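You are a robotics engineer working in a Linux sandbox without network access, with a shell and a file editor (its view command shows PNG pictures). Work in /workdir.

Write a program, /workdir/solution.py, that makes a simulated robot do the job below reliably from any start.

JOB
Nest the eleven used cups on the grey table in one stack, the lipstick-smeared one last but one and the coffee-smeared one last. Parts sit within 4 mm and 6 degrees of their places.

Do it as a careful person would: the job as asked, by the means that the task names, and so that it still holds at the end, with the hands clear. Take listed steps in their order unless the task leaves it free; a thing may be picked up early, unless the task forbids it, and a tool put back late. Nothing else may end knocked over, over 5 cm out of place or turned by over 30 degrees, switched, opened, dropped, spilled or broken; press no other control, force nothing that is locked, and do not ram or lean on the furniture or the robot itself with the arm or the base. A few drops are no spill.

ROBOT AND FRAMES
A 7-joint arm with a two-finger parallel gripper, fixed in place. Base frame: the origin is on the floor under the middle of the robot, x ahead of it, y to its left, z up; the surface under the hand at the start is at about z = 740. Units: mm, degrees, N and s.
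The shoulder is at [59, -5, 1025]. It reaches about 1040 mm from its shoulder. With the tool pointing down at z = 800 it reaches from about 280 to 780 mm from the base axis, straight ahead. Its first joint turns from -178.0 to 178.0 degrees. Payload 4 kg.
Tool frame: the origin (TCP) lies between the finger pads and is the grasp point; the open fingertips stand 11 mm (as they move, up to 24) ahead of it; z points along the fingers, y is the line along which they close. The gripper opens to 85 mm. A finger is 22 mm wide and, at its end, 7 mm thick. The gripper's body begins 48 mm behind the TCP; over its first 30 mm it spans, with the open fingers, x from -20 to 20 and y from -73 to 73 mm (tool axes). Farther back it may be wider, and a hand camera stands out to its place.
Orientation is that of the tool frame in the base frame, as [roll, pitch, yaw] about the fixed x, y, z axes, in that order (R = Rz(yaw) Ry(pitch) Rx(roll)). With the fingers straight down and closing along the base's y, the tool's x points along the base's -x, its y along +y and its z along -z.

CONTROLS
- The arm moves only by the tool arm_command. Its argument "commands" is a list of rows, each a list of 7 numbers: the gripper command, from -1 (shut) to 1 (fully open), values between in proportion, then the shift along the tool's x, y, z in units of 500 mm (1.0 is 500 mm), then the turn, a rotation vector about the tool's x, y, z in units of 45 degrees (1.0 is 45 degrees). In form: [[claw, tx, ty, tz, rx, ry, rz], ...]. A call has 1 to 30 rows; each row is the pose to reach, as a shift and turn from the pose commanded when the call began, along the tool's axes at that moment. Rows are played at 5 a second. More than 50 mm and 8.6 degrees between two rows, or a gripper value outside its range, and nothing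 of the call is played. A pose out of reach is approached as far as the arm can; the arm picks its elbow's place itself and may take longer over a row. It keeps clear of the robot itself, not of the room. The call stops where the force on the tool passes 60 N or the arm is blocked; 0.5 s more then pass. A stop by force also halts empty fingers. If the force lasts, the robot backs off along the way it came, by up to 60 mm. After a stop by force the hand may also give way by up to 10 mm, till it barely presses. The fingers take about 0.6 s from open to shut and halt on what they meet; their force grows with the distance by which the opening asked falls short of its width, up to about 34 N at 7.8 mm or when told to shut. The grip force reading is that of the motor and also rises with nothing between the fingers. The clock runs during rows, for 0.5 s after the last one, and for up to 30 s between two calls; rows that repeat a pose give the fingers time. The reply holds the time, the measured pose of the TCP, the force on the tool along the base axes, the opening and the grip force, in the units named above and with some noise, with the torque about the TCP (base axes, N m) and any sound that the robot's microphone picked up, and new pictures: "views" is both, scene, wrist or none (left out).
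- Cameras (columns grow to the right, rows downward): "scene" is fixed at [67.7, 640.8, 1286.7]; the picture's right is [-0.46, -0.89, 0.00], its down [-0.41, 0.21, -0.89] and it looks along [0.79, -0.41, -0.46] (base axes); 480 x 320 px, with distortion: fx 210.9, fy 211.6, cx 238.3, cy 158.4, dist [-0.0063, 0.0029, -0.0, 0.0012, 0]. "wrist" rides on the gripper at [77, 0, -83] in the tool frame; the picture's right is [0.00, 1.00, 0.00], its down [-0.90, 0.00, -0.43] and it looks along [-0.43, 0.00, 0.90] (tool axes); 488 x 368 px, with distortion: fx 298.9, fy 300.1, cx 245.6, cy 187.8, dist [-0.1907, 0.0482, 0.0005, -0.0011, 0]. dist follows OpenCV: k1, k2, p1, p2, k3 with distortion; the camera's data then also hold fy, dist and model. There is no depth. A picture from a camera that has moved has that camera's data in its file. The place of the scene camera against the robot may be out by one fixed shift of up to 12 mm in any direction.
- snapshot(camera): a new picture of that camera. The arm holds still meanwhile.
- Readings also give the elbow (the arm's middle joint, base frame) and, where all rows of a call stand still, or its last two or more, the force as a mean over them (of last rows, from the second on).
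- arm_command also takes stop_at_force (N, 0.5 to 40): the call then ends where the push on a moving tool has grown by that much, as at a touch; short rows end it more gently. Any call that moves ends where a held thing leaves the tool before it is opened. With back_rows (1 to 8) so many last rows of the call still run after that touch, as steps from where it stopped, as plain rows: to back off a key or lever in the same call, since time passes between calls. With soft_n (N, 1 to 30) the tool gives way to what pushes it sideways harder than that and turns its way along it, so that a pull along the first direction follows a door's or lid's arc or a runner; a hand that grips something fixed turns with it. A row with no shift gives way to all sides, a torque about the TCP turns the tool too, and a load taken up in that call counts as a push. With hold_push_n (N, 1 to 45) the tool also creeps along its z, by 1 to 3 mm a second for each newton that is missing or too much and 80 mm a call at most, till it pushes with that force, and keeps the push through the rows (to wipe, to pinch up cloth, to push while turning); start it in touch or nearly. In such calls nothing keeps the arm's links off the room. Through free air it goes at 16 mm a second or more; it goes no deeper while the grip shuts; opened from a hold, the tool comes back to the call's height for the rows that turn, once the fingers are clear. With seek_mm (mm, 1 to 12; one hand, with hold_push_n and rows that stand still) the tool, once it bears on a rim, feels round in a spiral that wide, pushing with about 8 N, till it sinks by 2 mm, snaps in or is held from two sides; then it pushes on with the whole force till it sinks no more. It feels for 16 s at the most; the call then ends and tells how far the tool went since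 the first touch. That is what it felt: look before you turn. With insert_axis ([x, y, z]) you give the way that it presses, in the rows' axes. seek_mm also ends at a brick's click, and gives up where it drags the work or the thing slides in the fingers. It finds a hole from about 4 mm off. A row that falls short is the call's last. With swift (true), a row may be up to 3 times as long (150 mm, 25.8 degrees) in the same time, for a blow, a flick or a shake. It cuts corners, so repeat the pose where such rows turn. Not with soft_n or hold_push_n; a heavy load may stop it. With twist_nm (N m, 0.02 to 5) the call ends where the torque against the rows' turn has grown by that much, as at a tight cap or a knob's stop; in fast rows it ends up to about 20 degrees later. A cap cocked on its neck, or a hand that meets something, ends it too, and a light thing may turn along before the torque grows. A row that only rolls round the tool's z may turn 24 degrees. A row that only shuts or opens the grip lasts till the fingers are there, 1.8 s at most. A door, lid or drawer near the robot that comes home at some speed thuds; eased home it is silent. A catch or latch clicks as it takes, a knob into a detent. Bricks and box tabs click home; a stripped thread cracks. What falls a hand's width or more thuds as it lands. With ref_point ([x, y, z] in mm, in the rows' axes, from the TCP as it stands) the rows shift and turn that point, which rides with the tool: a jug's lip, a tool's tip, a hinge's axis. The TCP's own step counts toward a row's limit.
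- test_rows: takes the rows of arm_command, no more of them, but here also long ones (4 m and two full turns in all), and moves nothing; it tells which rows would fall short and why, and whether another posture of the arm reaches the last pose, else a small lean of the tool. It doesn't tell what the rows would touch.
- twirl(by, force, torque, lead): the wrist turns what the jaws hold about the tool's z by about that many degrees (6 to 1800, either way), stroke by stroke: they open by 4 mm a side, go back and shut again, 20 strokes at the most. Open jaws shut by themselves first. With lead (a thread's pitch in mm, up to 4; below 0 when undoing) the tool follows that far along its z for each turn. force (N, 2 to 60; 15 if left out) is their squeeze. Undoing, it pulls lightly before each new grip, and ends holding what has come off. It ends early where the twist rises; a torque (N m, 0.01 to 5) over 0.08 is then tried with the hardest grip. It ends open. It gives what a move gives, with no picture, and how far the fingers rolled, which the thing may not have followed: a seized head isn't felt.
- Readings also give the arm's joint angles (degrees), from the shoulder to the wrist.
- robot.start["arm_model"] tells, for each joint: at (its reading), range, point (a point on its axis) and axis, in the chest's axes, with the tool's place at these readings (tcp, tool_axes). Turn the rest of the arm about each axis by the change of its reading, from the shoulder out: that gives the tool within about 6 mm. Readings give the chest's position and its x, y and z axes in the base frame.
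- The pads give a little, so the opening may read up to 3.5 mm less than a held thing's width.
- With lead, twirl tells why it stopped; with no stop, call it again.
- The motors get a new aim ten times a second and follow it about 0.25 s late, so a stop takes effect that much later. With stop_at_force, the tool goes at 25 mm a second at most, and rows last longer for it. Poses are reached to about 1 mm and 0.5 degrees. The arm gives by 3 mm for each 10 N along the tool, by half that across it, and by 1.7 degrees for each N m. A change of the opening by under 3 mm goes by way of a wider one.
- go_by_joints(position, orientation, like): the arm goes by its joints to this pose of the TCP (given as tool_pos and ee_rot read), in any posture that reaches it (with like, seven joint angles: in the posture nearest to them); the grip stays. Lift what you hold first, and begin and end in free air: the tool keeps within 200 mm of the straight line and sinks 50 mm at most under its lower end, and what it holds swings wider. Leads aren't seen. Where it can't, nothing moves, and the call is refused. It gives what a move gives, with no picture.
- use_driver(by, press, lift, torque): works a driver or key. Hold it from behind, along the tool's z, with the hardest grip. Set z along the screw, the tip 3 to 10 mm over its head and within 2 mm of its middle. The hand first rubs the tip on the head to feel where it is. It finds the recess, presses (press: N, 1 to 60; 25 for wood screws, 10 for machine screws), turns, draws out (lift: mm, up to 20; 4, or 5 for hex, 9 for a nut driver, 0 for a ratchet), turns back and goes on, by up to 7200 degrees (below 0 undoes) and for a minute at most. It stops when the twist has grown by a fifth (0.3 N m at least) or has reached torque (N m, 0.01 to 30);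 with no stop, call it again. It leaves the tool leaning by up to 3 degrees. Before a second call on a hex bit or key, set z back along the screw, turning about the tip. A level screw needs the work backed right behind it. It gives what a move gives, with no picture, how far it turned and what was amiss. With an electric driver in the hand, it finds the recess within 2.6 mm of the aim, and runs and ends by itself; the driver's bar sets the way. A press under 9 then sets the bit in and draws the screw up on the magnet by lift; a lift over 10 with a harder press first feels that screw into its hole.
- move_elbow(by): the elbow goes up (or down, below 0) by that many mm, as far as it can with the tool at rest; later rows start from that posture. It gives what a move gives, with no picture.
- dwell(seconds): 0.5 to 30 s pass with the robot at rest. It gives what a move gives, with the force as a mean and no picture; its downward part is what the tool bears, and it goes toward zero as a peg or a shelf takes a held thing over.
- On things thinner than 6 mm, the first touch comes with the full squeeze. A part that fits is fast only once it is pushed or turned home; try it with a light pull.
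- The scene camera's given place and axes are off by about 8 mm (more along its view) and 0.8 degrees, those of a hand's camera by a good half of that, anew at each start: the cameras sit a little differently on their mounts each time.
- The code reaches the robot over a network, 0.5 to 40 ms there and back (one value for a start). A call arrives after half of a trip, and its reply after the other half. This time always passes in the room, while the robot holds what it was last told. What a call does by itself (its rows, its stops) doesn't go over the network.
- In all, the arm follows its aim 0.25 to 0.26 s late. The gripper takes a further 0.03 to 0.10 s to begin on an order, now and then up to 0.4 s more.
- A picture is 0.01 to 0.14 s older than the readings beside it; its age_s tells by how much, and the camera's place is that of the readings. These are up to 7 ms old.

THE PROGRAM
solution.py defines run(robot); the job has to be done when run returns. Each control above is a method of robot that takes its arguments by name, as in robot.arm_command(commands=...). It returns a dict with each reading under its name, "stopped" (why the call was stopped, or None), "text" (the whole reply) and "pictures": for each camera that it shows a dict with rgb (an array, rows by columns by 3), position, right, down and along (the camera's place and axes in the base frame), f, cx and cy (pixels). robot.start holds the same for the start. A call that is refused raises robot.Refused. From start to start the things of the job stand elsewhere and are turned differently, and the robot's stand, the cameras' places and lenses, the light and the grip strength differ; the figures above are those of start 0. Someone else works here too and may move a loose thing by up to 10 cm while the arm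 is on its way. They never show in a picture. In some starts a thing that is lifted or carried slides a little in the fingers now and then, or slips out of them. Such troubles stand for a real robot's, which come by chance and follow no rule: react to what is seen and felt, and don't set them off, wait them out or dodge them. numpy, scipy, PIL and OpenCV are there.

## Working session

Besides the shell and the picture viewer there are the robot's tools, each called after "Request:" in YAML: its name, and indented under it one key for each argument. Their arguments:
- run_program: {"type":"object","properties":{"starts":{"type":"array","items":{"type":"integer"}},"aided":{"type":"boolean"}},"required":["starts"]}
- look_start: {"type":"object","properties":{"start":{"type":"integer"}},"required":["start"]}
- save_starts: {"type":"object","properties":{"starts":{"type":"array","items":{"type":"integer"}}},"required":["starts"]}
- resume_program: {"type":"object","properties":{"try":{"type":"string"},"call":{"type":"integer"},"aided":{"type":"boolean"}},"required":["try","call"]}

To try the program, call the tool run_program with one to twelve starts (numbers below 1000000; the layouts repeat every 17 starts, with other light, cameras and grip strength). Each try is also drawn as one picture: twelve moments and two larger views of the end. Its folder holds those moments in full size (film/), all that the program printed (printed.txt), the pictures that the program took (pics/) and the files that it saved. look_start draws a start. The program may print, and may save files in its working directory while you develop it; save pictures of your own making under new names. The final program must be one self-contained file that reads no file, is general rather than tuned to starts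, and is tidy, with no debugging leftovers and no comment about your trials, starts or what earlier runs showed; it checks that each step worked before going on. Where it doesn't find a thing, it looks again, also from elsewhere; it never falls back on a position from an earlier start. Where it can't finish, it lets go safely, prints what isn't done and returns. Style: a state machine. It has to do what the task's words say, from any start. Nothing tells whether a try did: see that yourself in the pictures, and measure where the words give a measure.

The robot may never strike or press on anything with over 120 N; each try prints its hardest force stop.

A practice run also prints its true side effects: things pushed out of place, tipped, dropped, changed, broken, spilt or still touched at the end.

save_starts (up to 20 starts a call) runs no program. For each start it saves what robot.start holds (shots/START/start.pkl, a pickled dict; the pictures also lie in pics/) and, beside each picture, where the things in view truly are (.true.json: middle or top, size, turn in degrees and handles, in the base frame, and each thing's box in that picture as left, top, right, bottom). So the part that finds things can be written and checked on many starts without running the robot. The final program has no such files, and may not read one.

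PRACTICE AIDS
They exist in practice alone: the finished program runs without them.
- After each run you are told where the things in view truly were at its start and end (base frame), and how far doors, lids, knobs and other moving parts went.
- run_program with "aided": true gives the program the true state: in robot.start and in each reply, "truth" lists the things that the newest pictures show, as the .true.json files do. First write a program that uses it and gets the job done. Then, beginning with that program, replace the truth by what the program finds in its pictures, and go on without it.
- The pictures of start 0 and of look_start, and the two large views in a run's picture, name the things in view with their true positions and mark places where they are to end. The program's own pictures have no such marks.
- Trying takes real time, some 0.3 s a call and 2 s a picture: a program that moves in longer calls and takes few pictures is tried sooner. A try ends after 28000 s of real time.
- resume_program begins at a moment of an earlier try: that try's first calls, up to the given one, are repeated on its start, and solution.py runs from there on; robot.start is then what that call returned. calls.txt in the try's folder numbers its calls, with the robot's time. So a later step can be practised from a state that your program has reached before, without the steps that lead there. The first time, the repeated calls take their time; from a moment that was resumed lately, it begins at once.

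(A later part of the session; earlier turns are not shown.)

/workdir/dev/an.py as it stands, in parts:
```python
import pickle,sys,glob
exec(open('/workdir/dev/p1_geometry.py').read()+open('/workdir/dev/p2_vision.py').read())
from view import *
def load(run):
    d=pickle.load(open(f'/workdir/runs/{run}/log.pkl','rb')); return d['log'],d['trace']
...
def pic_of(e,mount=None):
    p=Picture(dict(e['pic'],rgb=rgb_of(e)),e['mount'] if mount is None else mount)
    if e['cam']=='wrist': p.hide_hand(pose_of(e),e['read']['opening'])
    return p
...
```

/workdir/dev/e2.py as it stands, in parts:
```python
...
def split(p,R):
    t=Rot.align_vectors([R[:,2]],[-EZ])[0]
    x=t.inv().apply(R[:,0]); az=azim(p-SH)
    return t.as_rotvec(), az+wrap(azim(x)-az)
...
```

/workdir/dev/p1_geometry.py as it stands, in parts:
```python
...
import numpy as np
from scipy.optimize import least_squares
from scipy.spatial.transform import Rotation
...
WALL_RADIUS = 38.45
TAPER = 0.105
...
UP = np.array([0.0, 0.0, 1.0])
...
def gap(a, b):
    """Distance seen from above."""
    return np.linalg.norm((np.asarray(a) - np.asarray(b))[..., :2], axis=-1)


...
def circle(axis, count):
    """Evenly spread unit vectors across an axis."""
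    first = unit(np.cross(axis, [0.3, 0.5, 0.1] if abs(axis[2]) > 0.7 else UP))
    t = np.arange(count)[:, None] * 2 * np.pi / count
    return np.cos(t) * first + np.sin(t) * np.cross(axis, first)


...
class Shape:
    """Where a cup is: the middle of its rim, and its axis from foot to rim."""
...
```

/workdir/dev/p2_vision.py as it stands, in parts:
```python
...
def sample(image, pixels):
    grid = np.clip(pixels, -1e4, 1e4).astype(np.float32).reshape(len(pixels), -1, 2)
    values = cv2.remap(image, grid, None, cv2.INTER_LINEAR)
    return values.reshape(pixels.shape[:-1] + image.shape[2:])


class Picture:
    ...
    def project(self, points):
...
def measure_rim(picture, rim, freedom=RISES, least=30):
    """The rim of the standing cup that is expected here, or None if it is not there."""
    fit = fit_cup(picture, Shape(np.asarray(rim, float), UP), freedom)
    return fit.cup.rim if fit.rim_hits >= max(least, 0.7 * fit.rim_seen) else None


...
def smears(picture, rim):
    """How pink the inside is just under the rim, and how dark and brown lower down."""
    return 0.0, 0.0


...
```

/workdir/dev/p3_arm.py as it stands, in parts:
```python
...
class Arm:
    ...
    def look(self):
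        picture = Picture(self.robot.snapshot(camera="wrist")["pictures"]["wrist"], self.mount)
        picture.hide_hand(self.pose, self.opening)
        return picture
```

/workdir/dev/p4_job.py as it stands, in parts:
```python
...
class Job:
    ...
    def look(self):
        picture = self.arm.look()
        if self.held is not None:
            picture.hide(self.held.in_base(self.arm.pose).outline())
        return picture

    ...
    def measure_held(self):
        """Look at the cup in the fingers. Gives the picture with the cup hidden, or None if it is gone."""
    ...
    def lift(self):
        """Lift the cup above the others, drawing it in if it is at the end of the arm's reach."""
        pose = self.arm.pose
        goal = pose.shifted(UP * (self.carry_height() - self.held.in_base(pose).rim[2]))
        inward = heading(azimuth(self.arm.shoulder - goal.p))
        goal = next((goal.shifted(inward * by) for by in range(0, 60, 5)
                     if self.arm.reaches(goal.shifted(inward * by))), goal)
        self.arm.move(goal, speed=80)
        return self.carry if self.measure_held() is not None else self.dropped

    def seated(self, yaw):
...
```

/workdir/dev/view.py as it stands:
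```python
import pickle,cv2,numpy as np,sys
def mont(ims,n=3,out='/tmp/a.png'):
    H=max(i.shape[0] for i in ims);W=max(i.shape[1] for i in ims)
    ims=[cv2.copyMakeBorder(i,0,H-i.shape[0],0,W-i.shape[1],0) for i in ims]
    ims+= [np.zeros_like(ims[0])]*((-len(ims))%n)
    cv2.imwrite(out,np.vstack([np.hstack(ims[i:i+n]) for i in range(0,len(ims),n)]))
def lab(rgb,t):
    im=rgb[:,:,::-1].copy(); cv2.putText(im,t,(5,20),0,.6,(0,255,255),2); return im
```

View /tmp/a.png

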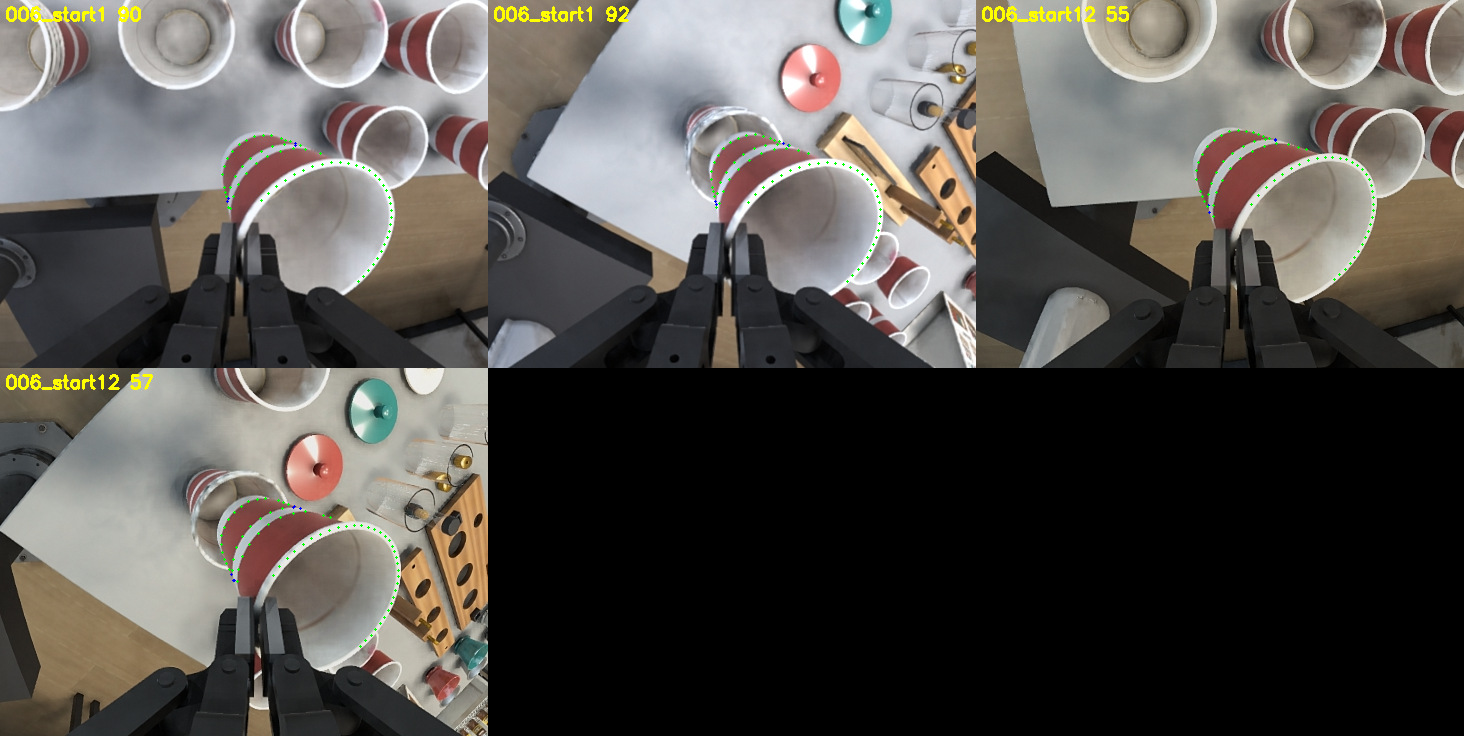

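```bash
cd /workdir/dev; cat > t9.py <<'E'
from an import *
from scipy.ndimage import gaussian_filter1d as g1
def unwrap(p,rim):
    around=circle(UP,120); d=np.arange(0,41,2.)
    P=rim-d[:,None,None]*UP+(WALL_RADIUS-0.5-TAPER*d)[:,None,None]*around
    return sample(p.rgb,p.project(P))
def feats(U):
    L=np.log(U+5); out=[]
    def bp(x,s): 
        c=g1(x,s,mode='wrap'); return c-(np.roll(c,10)+np.roll(c,-10))/2
    pink=(L[...,0]+L[...,2]-2*L[...,1]); rg=L[...,0]-L[...,1]; dark=-L.mean(2); brown=L[...,0]-L[...,2]
    return [bp(pink[1:5].mean(0),2).max(),bp(rg[1:5].mean(0),2).max(),bp(dark[2:10].mean(0),2.5).max(),bp(brown[2:10].mean(0),2.5).max(),bp((dark+2*brown)[2:10].mean(0),2.5).max(),bp((dark+2*brown)[5:12].mean(0),2.5).max()]
D=[]
for r in sorted(glob.glob('/workdir/runs/*/log.pkl')):
    run=r.split('/')[-2]
    if int(run[:3])<6: continue
    log,tr=load(run); m=log[-1]['mount']
    for e in log:
        if e['state'] in('inspect','check') and 'pic' in e and e['truth']:
            p=pic_of(e,m); ax=p.eye+p.axes@[0,-.23,1]*165
            T=[t for t in e['truth'] if 'cup' in t['name']]; t0=min(T,key=lambda t:gap(t['centre'],ax))
            t=max([t for t in T if gap(t['centre'],t0['centre'])<10],key=lambda t:t['centre'][2])
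            rim=measure_rim(p,np.array(t['centre'])+[0,0,54])
            if rim is None: continue
            U=unwrap(p,rim); D.append((run,e['state'],t['name'][0],feats(U),U))
np.set_printoptions(precision=3,suppress=True,linewidth=150)
for st in('inspect','check'):
  for k in 'wlc':
    F=np.array([d[3] for d in D if d[2]==k and d[1]==st]); print(st,k,len(F),'min',F.min(0),'max',F.max(0))
W=sorted([d for d in D if d[2]=='w'],key=lambda d:-d[3][4])[:8]
ims=[cv2.resize(d[4][:,:,::-1].astype(np.uint8),None,fx=4,fy=4) for d in [d for d in D if d[2]=='c'][:8]+[d for d in D if d[2]=='l'][:5]+W]
mont(ims,3)
E
python3 t9.py
```

```text
inspect w 36 min [0.004 0.006 0.035 0.01  0.042 0.039] max [0.034 0.047 0.115 0.033 0.154 0.165]
inspect l 4 min [0.186 0.144 0.044 0.025 0.085 0.077] max [0.21  0.155 0.097 0.043 0.181 0.101]
inspect c 4 min [0.033 0.062 0.351 0.07  0.491 0.451] max [0.044 0.068 0.446 0.082 0.608 0.609]
check w 32 min [0.003 0.007 0.052 0.012 0.063 0.066] max [0.029 0.04  0.118 0.038 0.192 0.184]
check l 4 min [0.199 0.143 0.066 0.013 0.076 0.081] max [0.211 0.164 0.094 0.037 0.129 0.16 ]
check c 4 min [0.034 0.057 0.339 0.057 0.451 0.453] max [0.047 0.071 0.472 0.088 0.647 0.641]
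```

View /tmp/a.png

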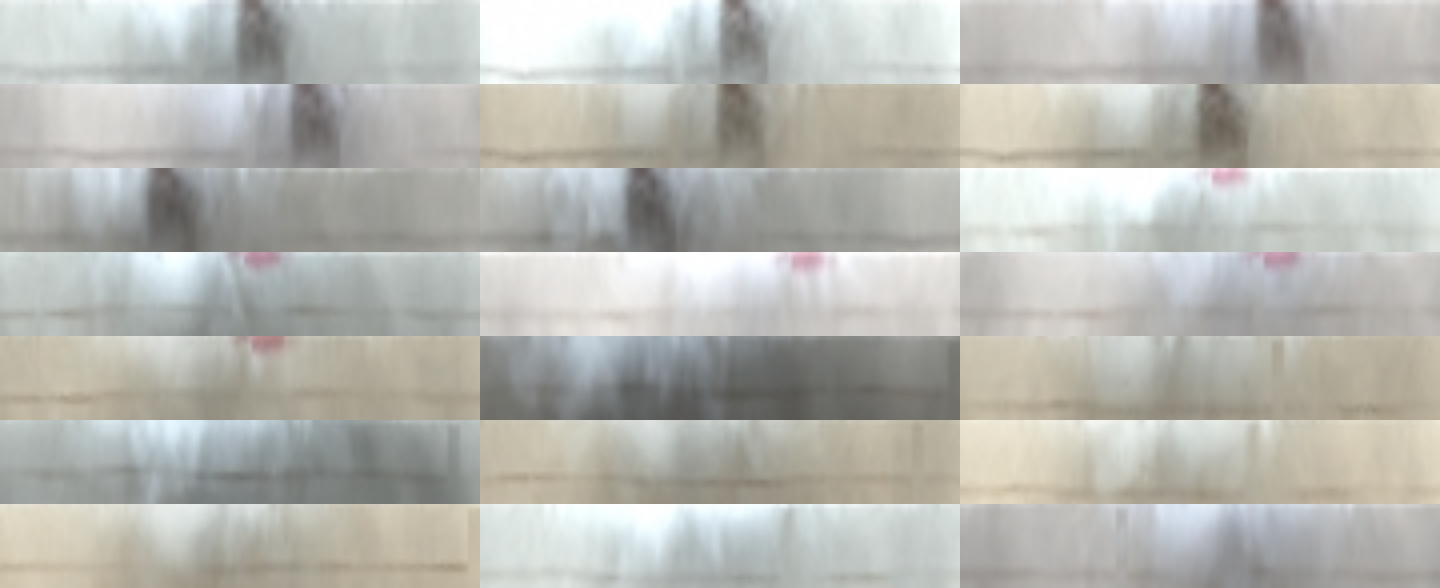

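```bash
cd /workdir/dev; python3 - <<'E'
s=open('p2_vision.py').read()
s=s.replace('''    return 0.0, 0.0
''','''    depths = np.arange(2.0, 20.0, 2.0)[:, None]
    wall = Shape(rim, UP).wall(depths, 0.987 * circle(UP, 120)[None])
    red, green, blue = np.moveaxis(np.log(sample(picture.rgb, picture.project(wall)) + 5), 2, 0)

    def strongest_patch(values):
        smooth = gaussian_filter1d(values.mean(axis=0), 2.2, mode="wrap")
        return (smooth - (np.roll(smooth, 10) + np.roll(smooth, -10)) / 2).max()

    return strongest_patch((red + blue - 2 * green)[:4]), strongest_patch(-(green + blue)[1:] / 2)
''')
open('p2_vision.py','w').write(s)
s=open('p1_geometry.py').read()
s=s.replace("from scipy.optimize","from scipy.ndimage import gaussian_filter1d\nfrom scipy.optimize")
open('p1_geometry.py','w').write(s)
s=open('p4_job.py').read()
s=s.replace("""        self.measure_held()
        if not arrived:""","""        self.arm.look()
        if not arrived:""")
open('p4_job.py','w').write(s)
E
cat p1_geometry.py p2_vision.py p3_arm.py p4_job.py wrap.py > ../solution.py
```

```text
(no output)
```

Request:
run_program:
  starts: [2,3,4,6,7,8,9,10]
  aided: true

```text
start 2: the program ran to its end; ended at 329 s after 191 calls; force stops 0; side effects: none; picture: runs/007_start2/film.png
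truly, at the start (base frame, mm): white-banded paper cup middle [446.0, 258.0, 794.0], turned 40.0 degrees; white-banded paper cup middle [425.0, 128.0, 794.0], turned 90.0 degrees; white-banded paper cup middle [792.0, -120.0, 794.0], turned 119.0 degrees; white-banded paper cup middle [513.0, 39.0, 794.0], turned 180.0 degrees; white-banded paper cup middle [493.0, 363.0, 794.0], turned -128.0 degrees; white-banded paper cup middle [602.0, -49.0, 794.0], turned -90.0 degrees; white-banded paper cup middle [716.0, -12.0, 794.0], turned -44.0 degrees; white-banded paper cup middle [337.0, 216.0, 794.0], turned 0.0 degrees; white-banded paper cup middle [577.0, 481.0, 794.0], turned 47.0 degrees; lipstick-smeared banded cup middle [626.0, 64.0, 794.0], turned -15.0 degrees; coffee-smeared banded cup middle [530.0, 159.0, 794.0], turned -20.0 degrees; square post middle [718.0, 109.0, 815.0], turned 135.0 degrees; menu sign middle [653.0, 175.0, 776.0], turned 135.0 degrees; square post middle [757.0, 71.0, 815.0], turned 135.0 degrees
truly, at the end (base frame, mm): white-banded paper cup middle [447.0, 258.0, 794.0], turned 40.0 degrees; white-banded paper cup middle [446.0, 258.0, 815.0], turned 88.0 degrees; white-banded paper cup middle [447.0, 258.0, 851.0], turned 119.0 degrees; white-banded paper cup middle [446.0, 258.0, 822.0], turned 178.0 degrees; white-banded paper cup middle [446.0, 258.0, 801.0], turned -126.0 degrees; white-banded paper cup middle [446.0, 258.0, 836.0], turned -89.0 degrees; white-banded paper cup middle [446.0, 258.0, 844.0], turned -46.0 degrees; white-banded paper cup middle [446.0, 258.0, 808.0], turned -6.0 degrees; white-banded paper cup middle [446.0, 258.0, 829.0], turned 18.0 degrees; lipstick-smeared banded cup middle [447.0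, 258.0, 858.0], turned -15.0 degrees; coffee-smeared banded cup middle [447.0, 258.0, 865.0], turned -20.0 degrees; red dripper lid middle [581.0, 284.0, 757.0], turned 135.0 degrees; menu sign middle [653.0, 175.0, 776.0], turned 135.0 degrees; teal dripper lid middle [662.0, 365.0, 757.0], turned 135.0 degrees; coffee glass middle [704.0, 251.0, 781.0], turned 135.0 degrees; square post middle [718.0, 109.0, 815.0], turned 135.0 degrees
The cups are nested in one stack.

start 3: the program ran to its end; ended at 322 s after 193 calls; force stops 0; side effects: none; picture: runs/007_start3/film.png
truly, at the start (base frame, mm): white-banded paper cup middle [414.0, 276.0, 794.0], turned 45.0 degrees; white-banded paper cup middle [390.0, 163.0, 794.0], turned 90.0 degrees; white-banded paper cup middle [704.0, -127.0, 794.0], turned -109.0 degrees; white-banded paper cup middle [478.0, 75.0, 794.0], turned 180.0 degrees; white-banded paper cup middle [445.0, 422.0, 794.0], turned -138.0 degrees; white-banded paper cup middle [566.0, -14.0, 794.0], turned -90.0 degrees; white-banded paper cup middle [679.0, 11.0, 794.0], turned -45.0 degrees; white-banded paper cup middle [301.0, 252.0, 794.0], turned 0.0 degrees; white-banded paper cup middle [568.0, 504.0, 794.0], turned 28.0 degrees; lipstick-smeared banded cup middle [590.0, 100.0, 794.0], turned -15.0 degrees; coffee-smeared banded cup middle [502.0, 188.0, 794.0], turned -15.0 degrees; red dripper lid middle [546.0, 319.0, 757.0], turned 135.0 degrees
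truly, at the end (base frame, mm): white-banded paper cup middle [415.0, 276.0, 794.0], turned 45.0 degrees; white-banded paper cup middle [414.0, 276.0, 808.0], turned 138.0 degrees; white-banded paper cup middle [415.0, 276.0, 851.0], turned -114.0 degrees; white-banded paper cup middle [414.0, 276.0, 822.0], turned -138.0 degrees; white-banded paper cup middle [414.0, 276.0, 815.0], turned -144.0 degrees; white-banded paper cup middle [414.0, 276.0, 836.0], turned -91.0 degrees; white-banded paper cup middle [414.0, 276.0, 844.0], turned -39.0 degrees; white-banded paper cup middle [414.0, 276.0, 801.0], turned 16.0 degrees; white-banded paper cup middle [414.0, 276.0, 829.0], turned 27.0 degrees; lipstick-smeared banded cup middle [415.0, 276.0, 858.0], turned -24.0 degrees; coffee-smeared banded cup middle [415.0, 277.0, 865.0], turned -24.0 degrees; red dripper lid middle [546.0, 319.0, 757.0], turned 135.0 degrees; menu sign middle [617.0, 210.0, 776.0], turned 135.0 degrees; coffee glass middle [668.0, 286.0, 781.0], turned 135.0 degrees; teal dripper lid middle [627.0, 400.0, 757.0], turned 135.0 degrees; square post middle [682.0, 145.0, 815.0], turned 135.0 degrees
The cups are nested in one stack.

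start 4: the program ran to its end; ended at 362 s after 206 calls; force stops 0; side effects: none; picture: runs/007_start4/film.png
truly, at the start (base frame, mm): white-banded paper cup middle [443.0, 186.0, 794.0], turned 55.0 degrees; white-banded paper cup middle [425.0, 57.0, 794.0], turned 90.0 degrees; white-banded paper cup middle [708.0, -239.0, 794.0], turned 134.0 degrees; white-banded paper cup middle [513.0, -31.0, 794.0], turned 180.0 degrees; white-banded paper cup middle [486.0, 312.0, 794.0], turned -133.0 degrees; white-banded paper cup middle [602.0, -120.0, 794.0], turned -90.0 degrees; white-banded paper cup middle [714.0, -95.0, 794.0], turned -45.0 degrees; white-banded paper cup middle [337.0, 146.0, 794.0], turned 0.0 degrees; white-banded paper cup middle [603.0, 408.0, 794.0], turned 24.0 degrees; lipstick-smeared banded cup middle [626.0, -6.0, 794.0], turned -15.0 degrees; coffee-smeared banded cup middle [531.0, 92.0, 794.0], turned -30.0 degrees; square post middle [718.0, 39.0, 815.0], turned 135.0 degrees; menu sign middle [653.0, 104.0, 776.0], turned 135.0 degrees; square post middle [757.0, 0.0, 815.0], turned 135.0 degrees; parts holder middle [693.0, 63.0, 752.0], turned 135.0 degrees; red dripper lid middle [581.0, 213.0, 757.0], turned 135.0 degrees
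truly, at the end (base frame, mm): white-banded paper cup middle [443.0, 186.0, 794.0], turned 55.0 degrees; white-banded paper cup middle [443.0, 186.0, 808.0], turned 142.0 degrees; white-banded paper cup middle [443.0, 186.0, 851.0], turned 136.0 degrees; white-banded paper cup middle [443.0, 186.0, 822.0], turned -128.0 degrees; white-banded paper cup middle [443.0, 186.0, 815.0], turned -129.0 degrees; white-banded paper cup middle [443.0, 186.0, 844.0], turned -96.0 degrees; white-banded paper cup middle [443.0, 186.0, 836.0], turned -45.0 degrees; white-banded paper cup middle [443.0, 186.0, 801.0], turned 9.0 degrees; white-banded paper cup middle [443.0, 186.0, 829.0], turned 12.0 degrees; lipstick-smeared banded cup middle [443.0, 186.0, 858.0], turned -14.0 degrees; coffee-smeared banded cup middle [443.0, 186.0, 865.0], turned -29.0 degrees; red dripper lid middle [581.0, 213.0, 757.0], turned 135.0 degrees; menu sign middle [653.0, 104.0, 776.0], turned 135.0 degrees; teal dripper lid middle [662.0, 294.0, 757.0], turned 135.0 degrees; coffee glass middle [704.0, 180.0, 781.0], turned 135.0 degrees; parts holder middle [693.0, 63.0, 752.0], turned 135.0 degrees
The cup is not between the fingers.
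The cups are nested in one stack.

start 6: the program ran to its end; ended at 373 s after 213 calls; force stops 0; side effects: none; picture: runs/007_start6/film.png
truly, at the start (base frame, mm): white-banded paper cup middle [450.0, -39.0, 794.0], turned 2.0 degrees; white-banded paper cup middle [341.0, -110.0, 794.0], turned 45.0 degrees; white-banded paper cup middle [334.0, -501.0, 794.0], turned 95.0 degrees; white-banded paper cup middle [341.0, -235.0, 794.0], turned 135.0 degrees; white-banded paper cup middle [558.0, 29.0, 794.0], turned 178.0 degrees; white-banded paper cup middle [339.0, -369.0, 794.0], turned -135.0 degrees; white-banded paper cup middle [438.0, -422.0, 794.0], turned -90.0 degrees; white-banded paper cup middle [341.0, 15.0, 794.0], turned -45.0 degrees; white-banded paper cup middle [694.0, 22.0, 794.0], turned 14.0 degrees; lipstick-smeared banded cup middle [438.0, -297.0, 794.0], turned -60.0 degrees; coffee-smeared banded cup middle [440.0, -167.0, 794.0], turned -67.0 degrees
truly, at the end (base frame, mm): white-banded paper cup middle [450.0, -39.0, 794.0], turned 2.0 degrees; white-banded paper cup middle [450.0, -39.0, 815.0], turned 48.0 degrees; white-banded paper cup middle [450.0, -39.0, 851.0], turned 95.0 degrees; white-banded paper cup middle [450.0, -39.0, 808.0], turned 165.0 degrees; white-banded paper cup middle [450.0, -39.0, 836.0], turned -132.0 degrees; white-banded paper cup middle [450.0, -39.0, 844.0], turned -87.0 degrees; white-banded paper cup middle [450.0, -39.0, 829.0], turned -9.0 degrees; lipstick-smeared banded cup middle [450.0, -39.0, 858.0], turned -65.0 degrees; coffee-smeared banded cup middle [450.0, -39.0, 865.0], turned -67.0 degrees; red dripper lid middle [562.0, -110.0, 757.0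], turned 90.0 degrees; menu sign middle [535.0, -238.0, 776.0], turned 90.0 degrees; teal dripper lid middle [676.0, -110.0, 757.0], turned 90.0 degrees; coffee glass middle [625.0, -220.0, 781.0], turned 90.0 degrees; square post middle [535.0, -330.0, 815.0], turned 90.0 degrees; parts holder middle [535.0, -295.0, 752.0], turned 90.0 degrees
The cup is not between the fingers.
The cups are nested in one stack.

start 7: the program ran to its end; ended at 345 s after 203 calls; force stops 0; side effects: none; picture: runs/007_start7/film.png
truly, at the start (base frame, mm): white-banded paper cup middle [378.0, 312.0, 794.0], turned 45.0 degrees; white-banded paper cup middle [354.0, 199.0, 794.0], turned 90.0 degrees; white-banded paper cup middle [667.0, -80.0, 794.0], turned 140.0 degrees; white-banded paper cup middle [443.0, 110.0, 794.0], turned 180.0 degrees; white-banded paper cup middle [392.0, 446.0, 794.0], turned -54.0 degrees; white-banded paper cup middle [531.0, 22.0, 794.0], turned -90.0 degrees; white-banded paper cup middle [643.0, 47.0, 794.0], turned -45.0 degrees; white-banded paper cup middle [266.0, 287.0, 794.0], turned 0.0 degrees; white-banded paper cup middle [484.0, 510.0, 794.0], turned 40.0 degrees; lipstick-smeared banded cup middle [555.0, 135.0, 794.0], turned -15.0 degrees; coffee-smeared banded cup middle [467.0, 223.0, 794.0], turned -15.0 degrees; red dripper lid middle [511.0, 355.0, 757.0], turned 135.0 degrees
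truly, at the end (base frame, mm): white-banded paper cup middle [379.0, 312.0, 794.0], turned 45.0 degrees; coffee-smeared banded cup middle [380.0, 312.0, 865.0], turned -24.0 degrees; red dripper lid middle [511.0, 355.0, 757.0], turned 135.0 degrees; menu sign middle [582.0, 245.0, 776.0], turned 135.0 degrees; coffee glass middle [633.0, 322.0, 781.0], turned 135.0 degrees; teal dripper lid middle [591.0, 435.0, 757.0], turned 135.0 degrees; square post middle [647.0, 180.0, 815.0], turned 135.0 degrees; parts holder middle [622.0, 205.0, 752.0], turned 135.0 degrees
The cup is not between the fingers.
The cups are nested in one stack.

start 8: the program ran to its end; ended at 176 s after 104 calls; force stops 0; side effects: back cup8 is still touched; picture: runs/007_start8/film.png
truly, at the start (base frame, mm): white-banded paper cup middle [488.0, 353.0, 794.0], turned 41.0 degrees; white-banded paper cup middle [460.0, 234.0, 794.0], turned 90.0 degrees; white-banded paper cup middle [734.0, -66.0, 794.0], turned 147.0 degrees; white-banded paper cup middle [549.0, 146.0, 794.0], turned 180.0 degrees; white-banded paper cup middle [505.0, 483.0, 794.0], turned -132.0 degrees; white-banded paper cup middle [637.0, 57.0, 794.0], turned -90.0 degrees; white-banded paper cup middle [750.0, 82.0, 794.0], turned -45.0 degrees; white-banded paper cup middle [372.0, 322.0, 794.0], turned 0.0 degrees; white-banded paper cup middle [645.0, 580.0, 794.0], turned -112.0 degrees; lipstick-smeared banded cup middle [661.0, 170.0, 794.0], turned -15.0 degrees; coffee-smeared banded cup middle [573.0, 259.0, 794.0], turned -15.0 degrees
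truly, at the end (base frame, mm): white-banded paper cup middle [489.0, 353.0, 794.0], turned 40.0 degrees; white-banded paper cup middle [489.0, 353.0, 808.0], turned 147.0 degrees; white-banded paper cup middle [734.0, -66.0, 794.0], turned 147.0 degrees; white-banded paper cup middle [489.0, 353.0, 823.0], turned -175.0 degrees; white-banded paper cup middle [489.0, 353.0, 816.0], turned -152.0 degrees; white-banded paper cup middle [637.0, 57.0, 794.0], turned -90.0 degrees; white-banded paper cup middle [750.0, 82.0, 794.0], turned -45.0 degrees; white-banded paper cup middle [489.0, 353.0, 801.0], turned 25.0 degrees; white-banded paper cup middle [489.0, 352.0, 943.0], turned -107.0 degrees; lipstick-smeared banded cup middle [661.0, 170.0, 794.0], turned -15.0 degrees; red dripper lid middle [617.0, 390.0, 757.0], turned 135.0 degrees; menu sign middle [688.0, 281.0, 776.0], turned 135.0 degrees; coffee glass middle [739.0, 357.0, 781.0], turned 135.0 degrees; teal dripper lid middle [697.0, 471.0, 757.0], turned 135.0 degrees; square post middle [753.0, 216.0, 815.0], turned 135.0 degrees; parts holder middle [728.0, 240.0, 752.0], turned 135.0 degrees
Not done: stack moved None [489.66379376 353.29753196 876.2       ]

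start 9: the program ran to its end; ended at 322 s after 191 calls; force stops 0; side effects: none; picture: runs/007_start9/film.png
truly, at the start (base frame, mm): white-banded paper cup middle [436.0, 259.0, 794.0], turned 44.0 degrees; white-banded paper cup middle [425.0, 128.0, 794.0], turned 90.0 degrees; white-banded paper cup middle [702.0, -174.0, 794.0], turned -19.0 degrees; white-banded paper cup middle [513.0, 39.0, 794.0], turned 180.0 degrees; white-banded paper cup middle [477.0, 389.0, 794.0], turned -140.0 degrees; white-banded paper cup middle [602.0, -49.0, 794.0], turned -90.0 degrees; white-banded paper cup middle [728.0, -30.0, 794.0], turned -42.0 degrees; white-banded paper cup middle [332.0, 217.0, 794.0], turned -2.0 degrees; white-banded paper cup middle [607.0, 465.0, 794.0], turned 47.0 degrees; lipstick-smeared banded cup middle [626.0, 64.0, 794.0], turned -15.0 degrees; coffee-smeared banded cup middle [537.0, 153.0, 794.0], turned -15.0 degrees; square post middle [718.0, 109.0, 815.0], turned 135.0 degrees; square post middle [757.0, 71.0, 815.0], turned 135.0 degrees; menu sign middle [653.0, 175.0, 776.0], turned 135.0 degrees; parts holder middle [693.0, 134.0, 752.0], turned 135.0 degrees; coffee glass middle [704.0, 251.0, 781.0], turned 135.0 degrees
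truly, at the end (base frame, mm): white-banded paper cup middle [435.0, 258.0, 794.0], turned 44.0 degrees; white-banded paper cup middle [435.0, 258.0, 808.0], turned 146.0 degrees; white-banded paper cup middle [436.0, 259.0, 851.0], turned -16.0 degrees; white-banded paper cup middle [436.0, 259.0, 822.0], turned -132.0 degrees; white-banded paper cup middle [436.0, 259.0, 815.0], turned -139.0 degrees; white-banded paper cup middle [436.0, 259.0, 836.0], turned -88.0 degrees; white-banded paper cup middle [436.0, 259.0, 844.0], turned -42.0 degrees; white-banded paper cup middle [435.0, 258.0, 801.0], turned 1.0 degrees; white-banded paper cup middle [436.0, 259.0, 829.0], turned 47.0 degrees; lipstick-smeared banded cup middle [436.0, 259.0, 858.0], turned -16.0 degrees; coffee-smeared banded cup middle [436.0, 259.0, 865.0], turned -15.0 degrees; red dripper lid middle [581.0, 284.0, 757.0], turned 135.0 degrees; teal dripper lid middle [662.0, 365.0, 757.0], turned 135.0 degrees; coffee glass middle [704.0, 251.0, 781.0], turned 135.0 degrees; square post middle [718.0, 109.0, 815.0], turned 135.0 degrees
The cups are nested in one stack.

start 10: the program ran to its end; ended at 152 s after 89 calls; force stops 0; side effects: back cup8 is still touched; picture: runs/007_start10/film.png
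truly, at the start (base frame, mm): white-banded paper cup middle [453.0, 381.0, 794.0], turned 46.0 degrees; white-banded paper cup middle [460.0, 234.0, 794.0], turned 90.0 degrees; white-banded paper cup middle [739.0, -63.0, 794.0], turned 139.0 degrees; white-banded paper cup middle [549.0, 146.0, 794.0], turned -180.0 degrees; white-banded paper cup middle [524.0, 472.0, 794.0], turned -139.0 degrees; white-banded paper cup middle [637.0, 57.0, 794.0], turned -90.0 degrees; white-banded paper cup middle [769.0, 63.0, 794.0], turned -45.0 degrees; white-banded paper cup middle [372.0, 322.0, 794.0], turned 0.0 degrees; white-banded paper cup middle [618.0, 559.0, 794.0], turned 16.0 degrees; lipstick-smeared banded cup middle [661.0, 170.0, 794.0], turned -15.0 degrees; coffee-smeared banded cup middle [541.0, 281.0, 794.0], turned -39.0 degrees
truly, at the end (base frame, mm): white-banded paper cup middle [453.0, 381.0, 794.0], turned 46.0 degrees; white-banded paper cup middle [453.0, 381.0, 816.0], turned 150.0 degrees; white-banded paper cup middle [739.0, -63.0, 794.0], turned 139.0 degrees; white-banded paper cup middle [549.0, 146.0, 794.0], turned -180.0 degrees; white-banded paper cup middle [453.0, 381.0, 808.0], turned -168.0 degrees; white-banded paper cup middle [637.0, 57.0, 794.0], turned -90.0 degrees; white-banded paper cup middle [769.0, 63.0, 794.0], turned -45.0 degrees; white-banded paper cup middle [453.0, 381.0, 801.0], turned 45.0 degrees; white-banded paper cup middle [452.0, 383.0, 939.0], turned 23.0 degrees; lipstick-smeared banded cup middle [661.0, 170.0, 794.0], turned -15.0 degrees; coffee-smeared banded cup middle [541.0, 281.0, 794.0], turned -39.0 degrees; red dripper lid middle [617.0, 390.0, 757.0], turned 135.0 degrees; menu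 sign middle [688.0, 281.0, 776.0], turned 135.0 degrees; teal dripper lid middle [697.0, 471.0, 757.0], turned 135.0 degrees; coffee glass middle [739.0, 357.0, 781.0], turned 135.0 degrees; parts holder middle [728.0, 240.0, 752.0], turned 135.0 degrees
Not done: stack moved None [452.72585193 381.75380532 869.1       ]
```

```bash
cd /workdir/dev; python3 an.py 007
```

```text
007_start10 mount [ 3.   0.2 -1.7 -0.1  0.  -0. ] ['#1 call39 before carry: drim=[ 3.  2. -1.] ang=1 slant=0', '#4 call87 before carry: drim=[ 6. -2.  2.] ang=3 slant=24', '#4 call89 give_up'] []
007_start2 mount [ 2.2  0.1 -0.8 -0.  -0.4 -0. ] [] []
007_start3 mount [ 0.5 -4.2 -0.3 -0.4  0.2 -0.1] ['#3 call71 before carry: drim=[ 4.  2. -1.] ang=2 slant=0', '#4 call87 before carry: drim=[ 3.  3. -2.] ang=1 slant=0', '#7 call135 before carry: drim=[ 4. -0. -1.] ang=1 slant=0'] []
007_start4 mount [ 1.8 -4.7 -6.8  0.6 -0.2  0.1] ['#5 call120 search'] []
007_start6 mount [-1.7  0.7  6.6 -0.   0.1 -0.5] ['#8 call173 search'] []
007_start7 mount [-1.3 -1.9  1.6 -0.4  0.1  0.3] ['#3 call84 search', '#4 call96 before carry: drim=[ 3. -1. -1.] ang=1 slant=0', '#8 call160 before carry: drim=[ 3.  2. -1.] ang=1 slant=0'] []
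007_start8 mount [ 1.4  2.1  3.  -0.6 -0.1  0.1] ['#5 call102 before carry: drim=[ 4. -1.  1.] ang=2 slant=24', '#5 call104 give_up'] []
007_start9 mount [-0.8  0.5 -2.8 -0.5 -0.1  0.2] ['#1 call37 before carry: drim=[ 3.  1. -0.] ang=1 slant=0', '#8 call149 before carry: drim=[ 4. -2. -1.] ang=1 slant=0'] []
```

```bash
cd /workdir/dev && wc -l *.py && cat p1_geometry.py p3_arm.py
```

```text
   24 an.py
   37 e1.py
  101 e2.py
    8 e3.py
    5 hook1.py
   61 lib.py
  172 p1_geometry.py
  284 p2_vision.py
  101 p3_arm.py
  391 p4_job.py
   44 per0.py
   28 t0.py
   11 t1.py
   28 t2.py
   36 t3.py
   16 t4.py
   17 t5.py
   28 t6.py
   12 t7.py
   15 t8.py
   32 t9.py
    8 view.py
   28 wrap.py
 1487 total
"""Nest eleven paper cups in one stack, the lipstick one last but one and the coffee one last.

The hand camera finds the cups and their smears. Each cup is pinched at its rim, measured in the
hand, and lowered upright into the stack. Units: mm, degrees, N; base frame unless said otherwise.
"""
from dataclasses import dataclass
from itertools import product

import cv2
import numpy as np
from scipy.ndimage import gaussian_filter1d
from scipy.optimize import least_squares
from scipy.spatial.transform import Rotation

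CUP_COUNT = 11
TABLE_Z = 740.0
CLUTTER_Z = TABLE_Z + 170      # the small things that stand among the cups end below this

# The cup. Depths count from the middle of its rolled rim towards its foot.
CUP_HEIGHT = 107.8
RIM_RADIUS = 39.9
BEAD = 1.6
WALL_RADIUS = 38.45
TAPER = 0.105
BAND_EDGES = ((38.8, -1), (51.6, 1), (89.5, -1))    # depth, and the way in which the red lies
PITCH = 7.1                                         # rise of the stack with each cup
RIM_Z = TABLE_Z + CUP_HEIGHT

# The arm and the hand.
WRIST_TO_TCP = 309.5
WRIST_REACH = (275.0, 715.0)
MAX_ROLL = 130.0               # turn of the hand against the arm's plane
CAMERA_AT = np.array([77.0, 0.0, -83.0])
TIP_AHEAD = 24.0               # of the TCP, with the fingers nearly shut
FULL_OPENING = 85.0
LOOK_OPENING = 24.0
RELEASE_OPENING = 14.0
PINCH_DEPTH = 30.0
PINCH_LEAN = 9.0               # a pinched cup hangs upright when the fingers lean by this much

UP = np.array([0.0, 0.0, 1.0])


# ---------------------------------------------------------------------------------- geometry

def unit(v):
    return v / np.maximum(np.linalg.norm(v, axis=-1, keepdims=True), 1e-9)


def wrap(angle):
    return (angle + 180) % 360 - 180


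def azimuth(v):
    return np.degrees(np.arctan2(v[1], v[0]))


def heading(angle):
    return np.array([np.cos(np.radians(angle)), np.sin(np.radians(angle)), 0.0])


def gap(a, b):
    """Distance seen from above."""
    return np.linalg.norm((np.asarray(a) - np.asarray(b))[..., :2], axis=-1)


def angle_between(a, b):
    return np.degrees(np.arccos(np.clip(a @ b, -1, 1)))


def turn(axis, angle):
    return Rotation.from_rotvec(np.asarray(axis, float) * angle, degrees=True).as_matrix()


def swing(a, b):
    """The smallest rotation that takes direction a to direction b."""
    return turn(unit(np.cross(a, b)), angle_between(a, b))


def circle(axis, count):
    """Evenly spread unit vectors across an axis."""
    first = unit(np.cross(axis, [0.3, 0.5, 0.1] if abs(axis[2]) > 0.7 else UP))
    t = np.arange(count)[:, None] * 2 * np.pi / count
    return np.cos(t) * first + np.sin(t) * np.cross(axis, first)


@dataclass
class Pose:
    """Place and orientation of the tool."""
    p: np.ndarray
    R: np.ndarray

    @staticmethod
    def from_angles(p, yaw, lean):
        """The tool's x points to yaw; lean is a rotation vector that tips it from straight down."""
        x = heading(yaw)
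        return Pose(p, np.column_stack([x, np.cross(-UP, x), -UP]) @ turn(lean, 1))

    def angles(self):
        level = swing(self.R[:, 2], -UP) @ self.R
        return azimuth(level[:, 0]), Rotation.from_matrix(level.T @ self.R).as_rotvec(degrees=True)

    def at(self, local):
        return self.p + np.asarray(local, float) @ self.R.T

    def shifted(self, by):
        return Pose(self.p + by, self.R)


@dataclass
class Shape:
    """Where a cup is: the middle of its rim, and its axis from foot to rim."""
    rim: np.ndarray
    axis: np.ndarray

    def wall(self, depth, outward):
        depth = np.asarray(depth, float)[..., None]
        return self.rim - depth * self.axis + (WALL_RADIUS - TAPER * depth) * outward

    def outline(self):
        """Points whose hull is the cup."""
        around = circle(self.axis, 24)
        return np.vstack([self.rim + (RIM_RADIUS + BEAD) * around, self.wall(CUP_HEIGHT, around)])

    def middle(self):
        return self.rim - self.axis * CUP_HEIGHT / 2

    def in_tool(self, pose):
        return Shape((self.rim - pose.p) @ pose.R, self.axis @ pose.R)

    def in_base(self, pose):
        return Shape(pose.at(self.rim), pose.R @ self.axis)


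def pinch_pose(cup, outward, side, slant, depth):
    """The tool with one finger in the cup and one outside, at the rim's point towards outward.

    side picks which finger is outside; slant turns the hand about the line along which it closes.
    """
    lean = np.radians(PINCH_LEAN)
    z = -cup.axis * np.cos(lean) - outward * np.sin(lean)
    y = side * (outward * np.cos(lean) - cup.axis * np.sin(lean))
    R = np.column_stack([np.cross(y, z), y, z]) @ turn([0, 1, 0], slant)
    return Pose(cup.rim + outward * (RIM_RADIUS - 0.8) + R[:, 2] * (depth - TIP_AHEAD), R)


def hand_balls(pose, opening):
    """Centres and radii of balls that cover the hand, its camera and the wrist."""
    half = opening / 2
    finger = [(half + 4, 14, 12), (half + 8, -6, 14), (half + 18, -26, 20), (45, -58, 28)]
    balls = np.array([(0, side * y, z, r) for y, z, r in finger for side in (-1, 1)]
                     + [(0, 0, -100, 46), (-50, 0, -88, 24), (80, 0, -88, 32), (62, 0, -165, 48),
                        (0, 0, -180, 50), (0, 0, -250, 52), (0, 0, -WRIST_TO_TCP, 60)])
    return pose.at(balls[:, :3]), balls[:, 3]


def hand_bottom(pose, opening):
    centres, radii = hand_balls(pose, opening)
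    return (centres[:, 2] - radii).min()


def clearance(pose, opening, rims):
    """Least distance between the hand and the standing cups that have these rims."""
    if not len(rims):
        return np.inf
    centres, radii = hand_balls(pose, opening)
    rims = np.asarray(rims)
    beside = np.maximum(gap(centres[:, None], rims[None]) - RIM_RADIUS - BEAD, 0)
    above = np.maximum(centres[:, None, 2] - rims[None, :, 2] - BEAD, 0)
    return (np.hypot(beside, above) - radii[:, None]).min()


# --------------------------------------------------------------------------------------- arm

class Arm:
    """Moves the tool, works the fingers and takes pictures."""

    def __init__(self, robot):
        self.robot = robot
        self.reading = robot.start
        self.grip = FULL_OPENING
        self.mount = np.zeros(6)
        points = robot.start["arm_model"]["point"]
        self.shoulder = np.array(robot.start["chest position"]) + [points[0][0], points[0][1], points[1][2]]

    @property
    def pose(self):
        R = Rotation.from_euler("xyz", self.reading["ee_rot"], degrees=True).as_matrix()
        return Pose(np.array(self.reading["tool_pos"], float), R)

    @property
    def opening(self):
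        return self.reading["opening"]

    def wrist(self, pose):
        return pose.at([0, 0, -WRIST_TO_TCP]) - self.shoulder

    def yaw(self, pose):
        """The hand's yaw, counted so that going between two of them never passes the last joint's stop."""
        plane = azimuth(self.wrist(pose))
        return plane + wrap(pose.angles()[0] - plane)

    def reaches(self, pose):
        wrist = self.wrist(pose)
        return (WRIST_REACH[0] < np.linalg.norm(wrist) < WRIST_REACH[1] and np.hypot(*wrist[:2]) > 170
                and abs(self.yaw(pose) - azimuth(wrist)) < MAX_ROLL)

    def path(self, goal, speed, pivot, arc):
        """Poses, a row apart, that ease from here to the goal."""
        start = self.pose
        ends = np.array([start.at(pivot), goal.at(pivot)]) - self.shoulder
        yaws = np.array([self.yaw(start), self.yaw(goal)])
        leans = np.array([start.angles()[1], goal.angles()[1]])
        radii, bearings = gap(ends, np.zeros(3)), np.array([azimuth(end) for end in ends])
        length = np.linalg.norm(ends[1] - ends[0]) * (1.3 if arc else 1)
        angle = abs(yaws[1] - yaws[0]) + np.linalg.norm(leans[1] - leans[0])
        count = int(max(length / (speed / 5), angle / 6.3)) + 2
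        poses = []
        for s in np.arange(1, count + 1) / count:
            s = (s + s * s * (3 - 2 * s)) / 2
            mix = np.array([1 - s, s])
            place = mix @ ends
            if arc:
                place = heading(mix @ bearings) * (mix @ radii) + place[2] * UP
            pose = Pose.from_angles(self.shoulder + place, mix @ yaws, mix @ leans)
            poses.append(pose.shifted(-pose.R @ pivot))
        return poses

    def move(self, goal, speed=150, pivot=np.zeros(3), arc=False, guard=None, grip=None):
        """Go to a pose and come to rest; pivot is the point of the tool that goes straight.

        With guard, a touch of that force ends the move. Tells whether the tool got there.
        """
        self.grip = self.grip if grip is None else grip
        options = {} if guard is None else {"stop_at_force": guard}
        for _ in range(8):
            start = self.pose
            poses = self.path(goal, speed, pivot, arc) + [goal] * 2
            self.play([(start.R.T @ (pose.p - start.p), start.R.T @ pose.R) for pose in poses[:26]], **options)
            if self.reading["stopped"] or len(poses) <= 26:
                break
        here = self.pose
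        return (not self.reading["stopped"] and np.linalg.norm(here.p - goal.p) < 8
                and Rotation.from_matrix(here.R.T @ goal.R).magnitude() < np.radians(3))

    def play(self, steps, **options):
        claw = 2 * self.grip / FULL_OPENING - 1
        rows = [np.r_[claw, shift / 500, Rotation.from_matrix(R).as_rotvec(degrees=True) / 45].tolist()
                for shift, R in steps]
        self.reading = self.robot.arm_command(commands=rows, **options)

    def set_grip(self, opening):
        self.grip = opening
        self.play([(np.zeros(3), np.eye(3))])

    def take_posture(self, goal):
        """Go to a pose with the elbow straight above the line from shoulder to wrist."""
        plane = azimuth(self.wrist(goal))
        angles = Rotation.from_matrix(goal.R).as_euler("xyz", degrees=True)
        like = [plane, 15, 0, 75, 0, 85, self.yaw(goal) - plane]
        try:
            self.reading = self.robot.go_by_joints(position=goal.p.tolist(), orientation=angles.tolist(),
                                                   like=[float(angle) for angle in like])
        except self.robot.Refused:
            return False
        return not self.reading["stopped"]

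    def look(self):
        picture = Picture(self.robot.snapshot(camera="wrist")["pictures"]["wrist"], self.mount)
        picture.hide_hand(self.pose, self.opening)
        return picture
```

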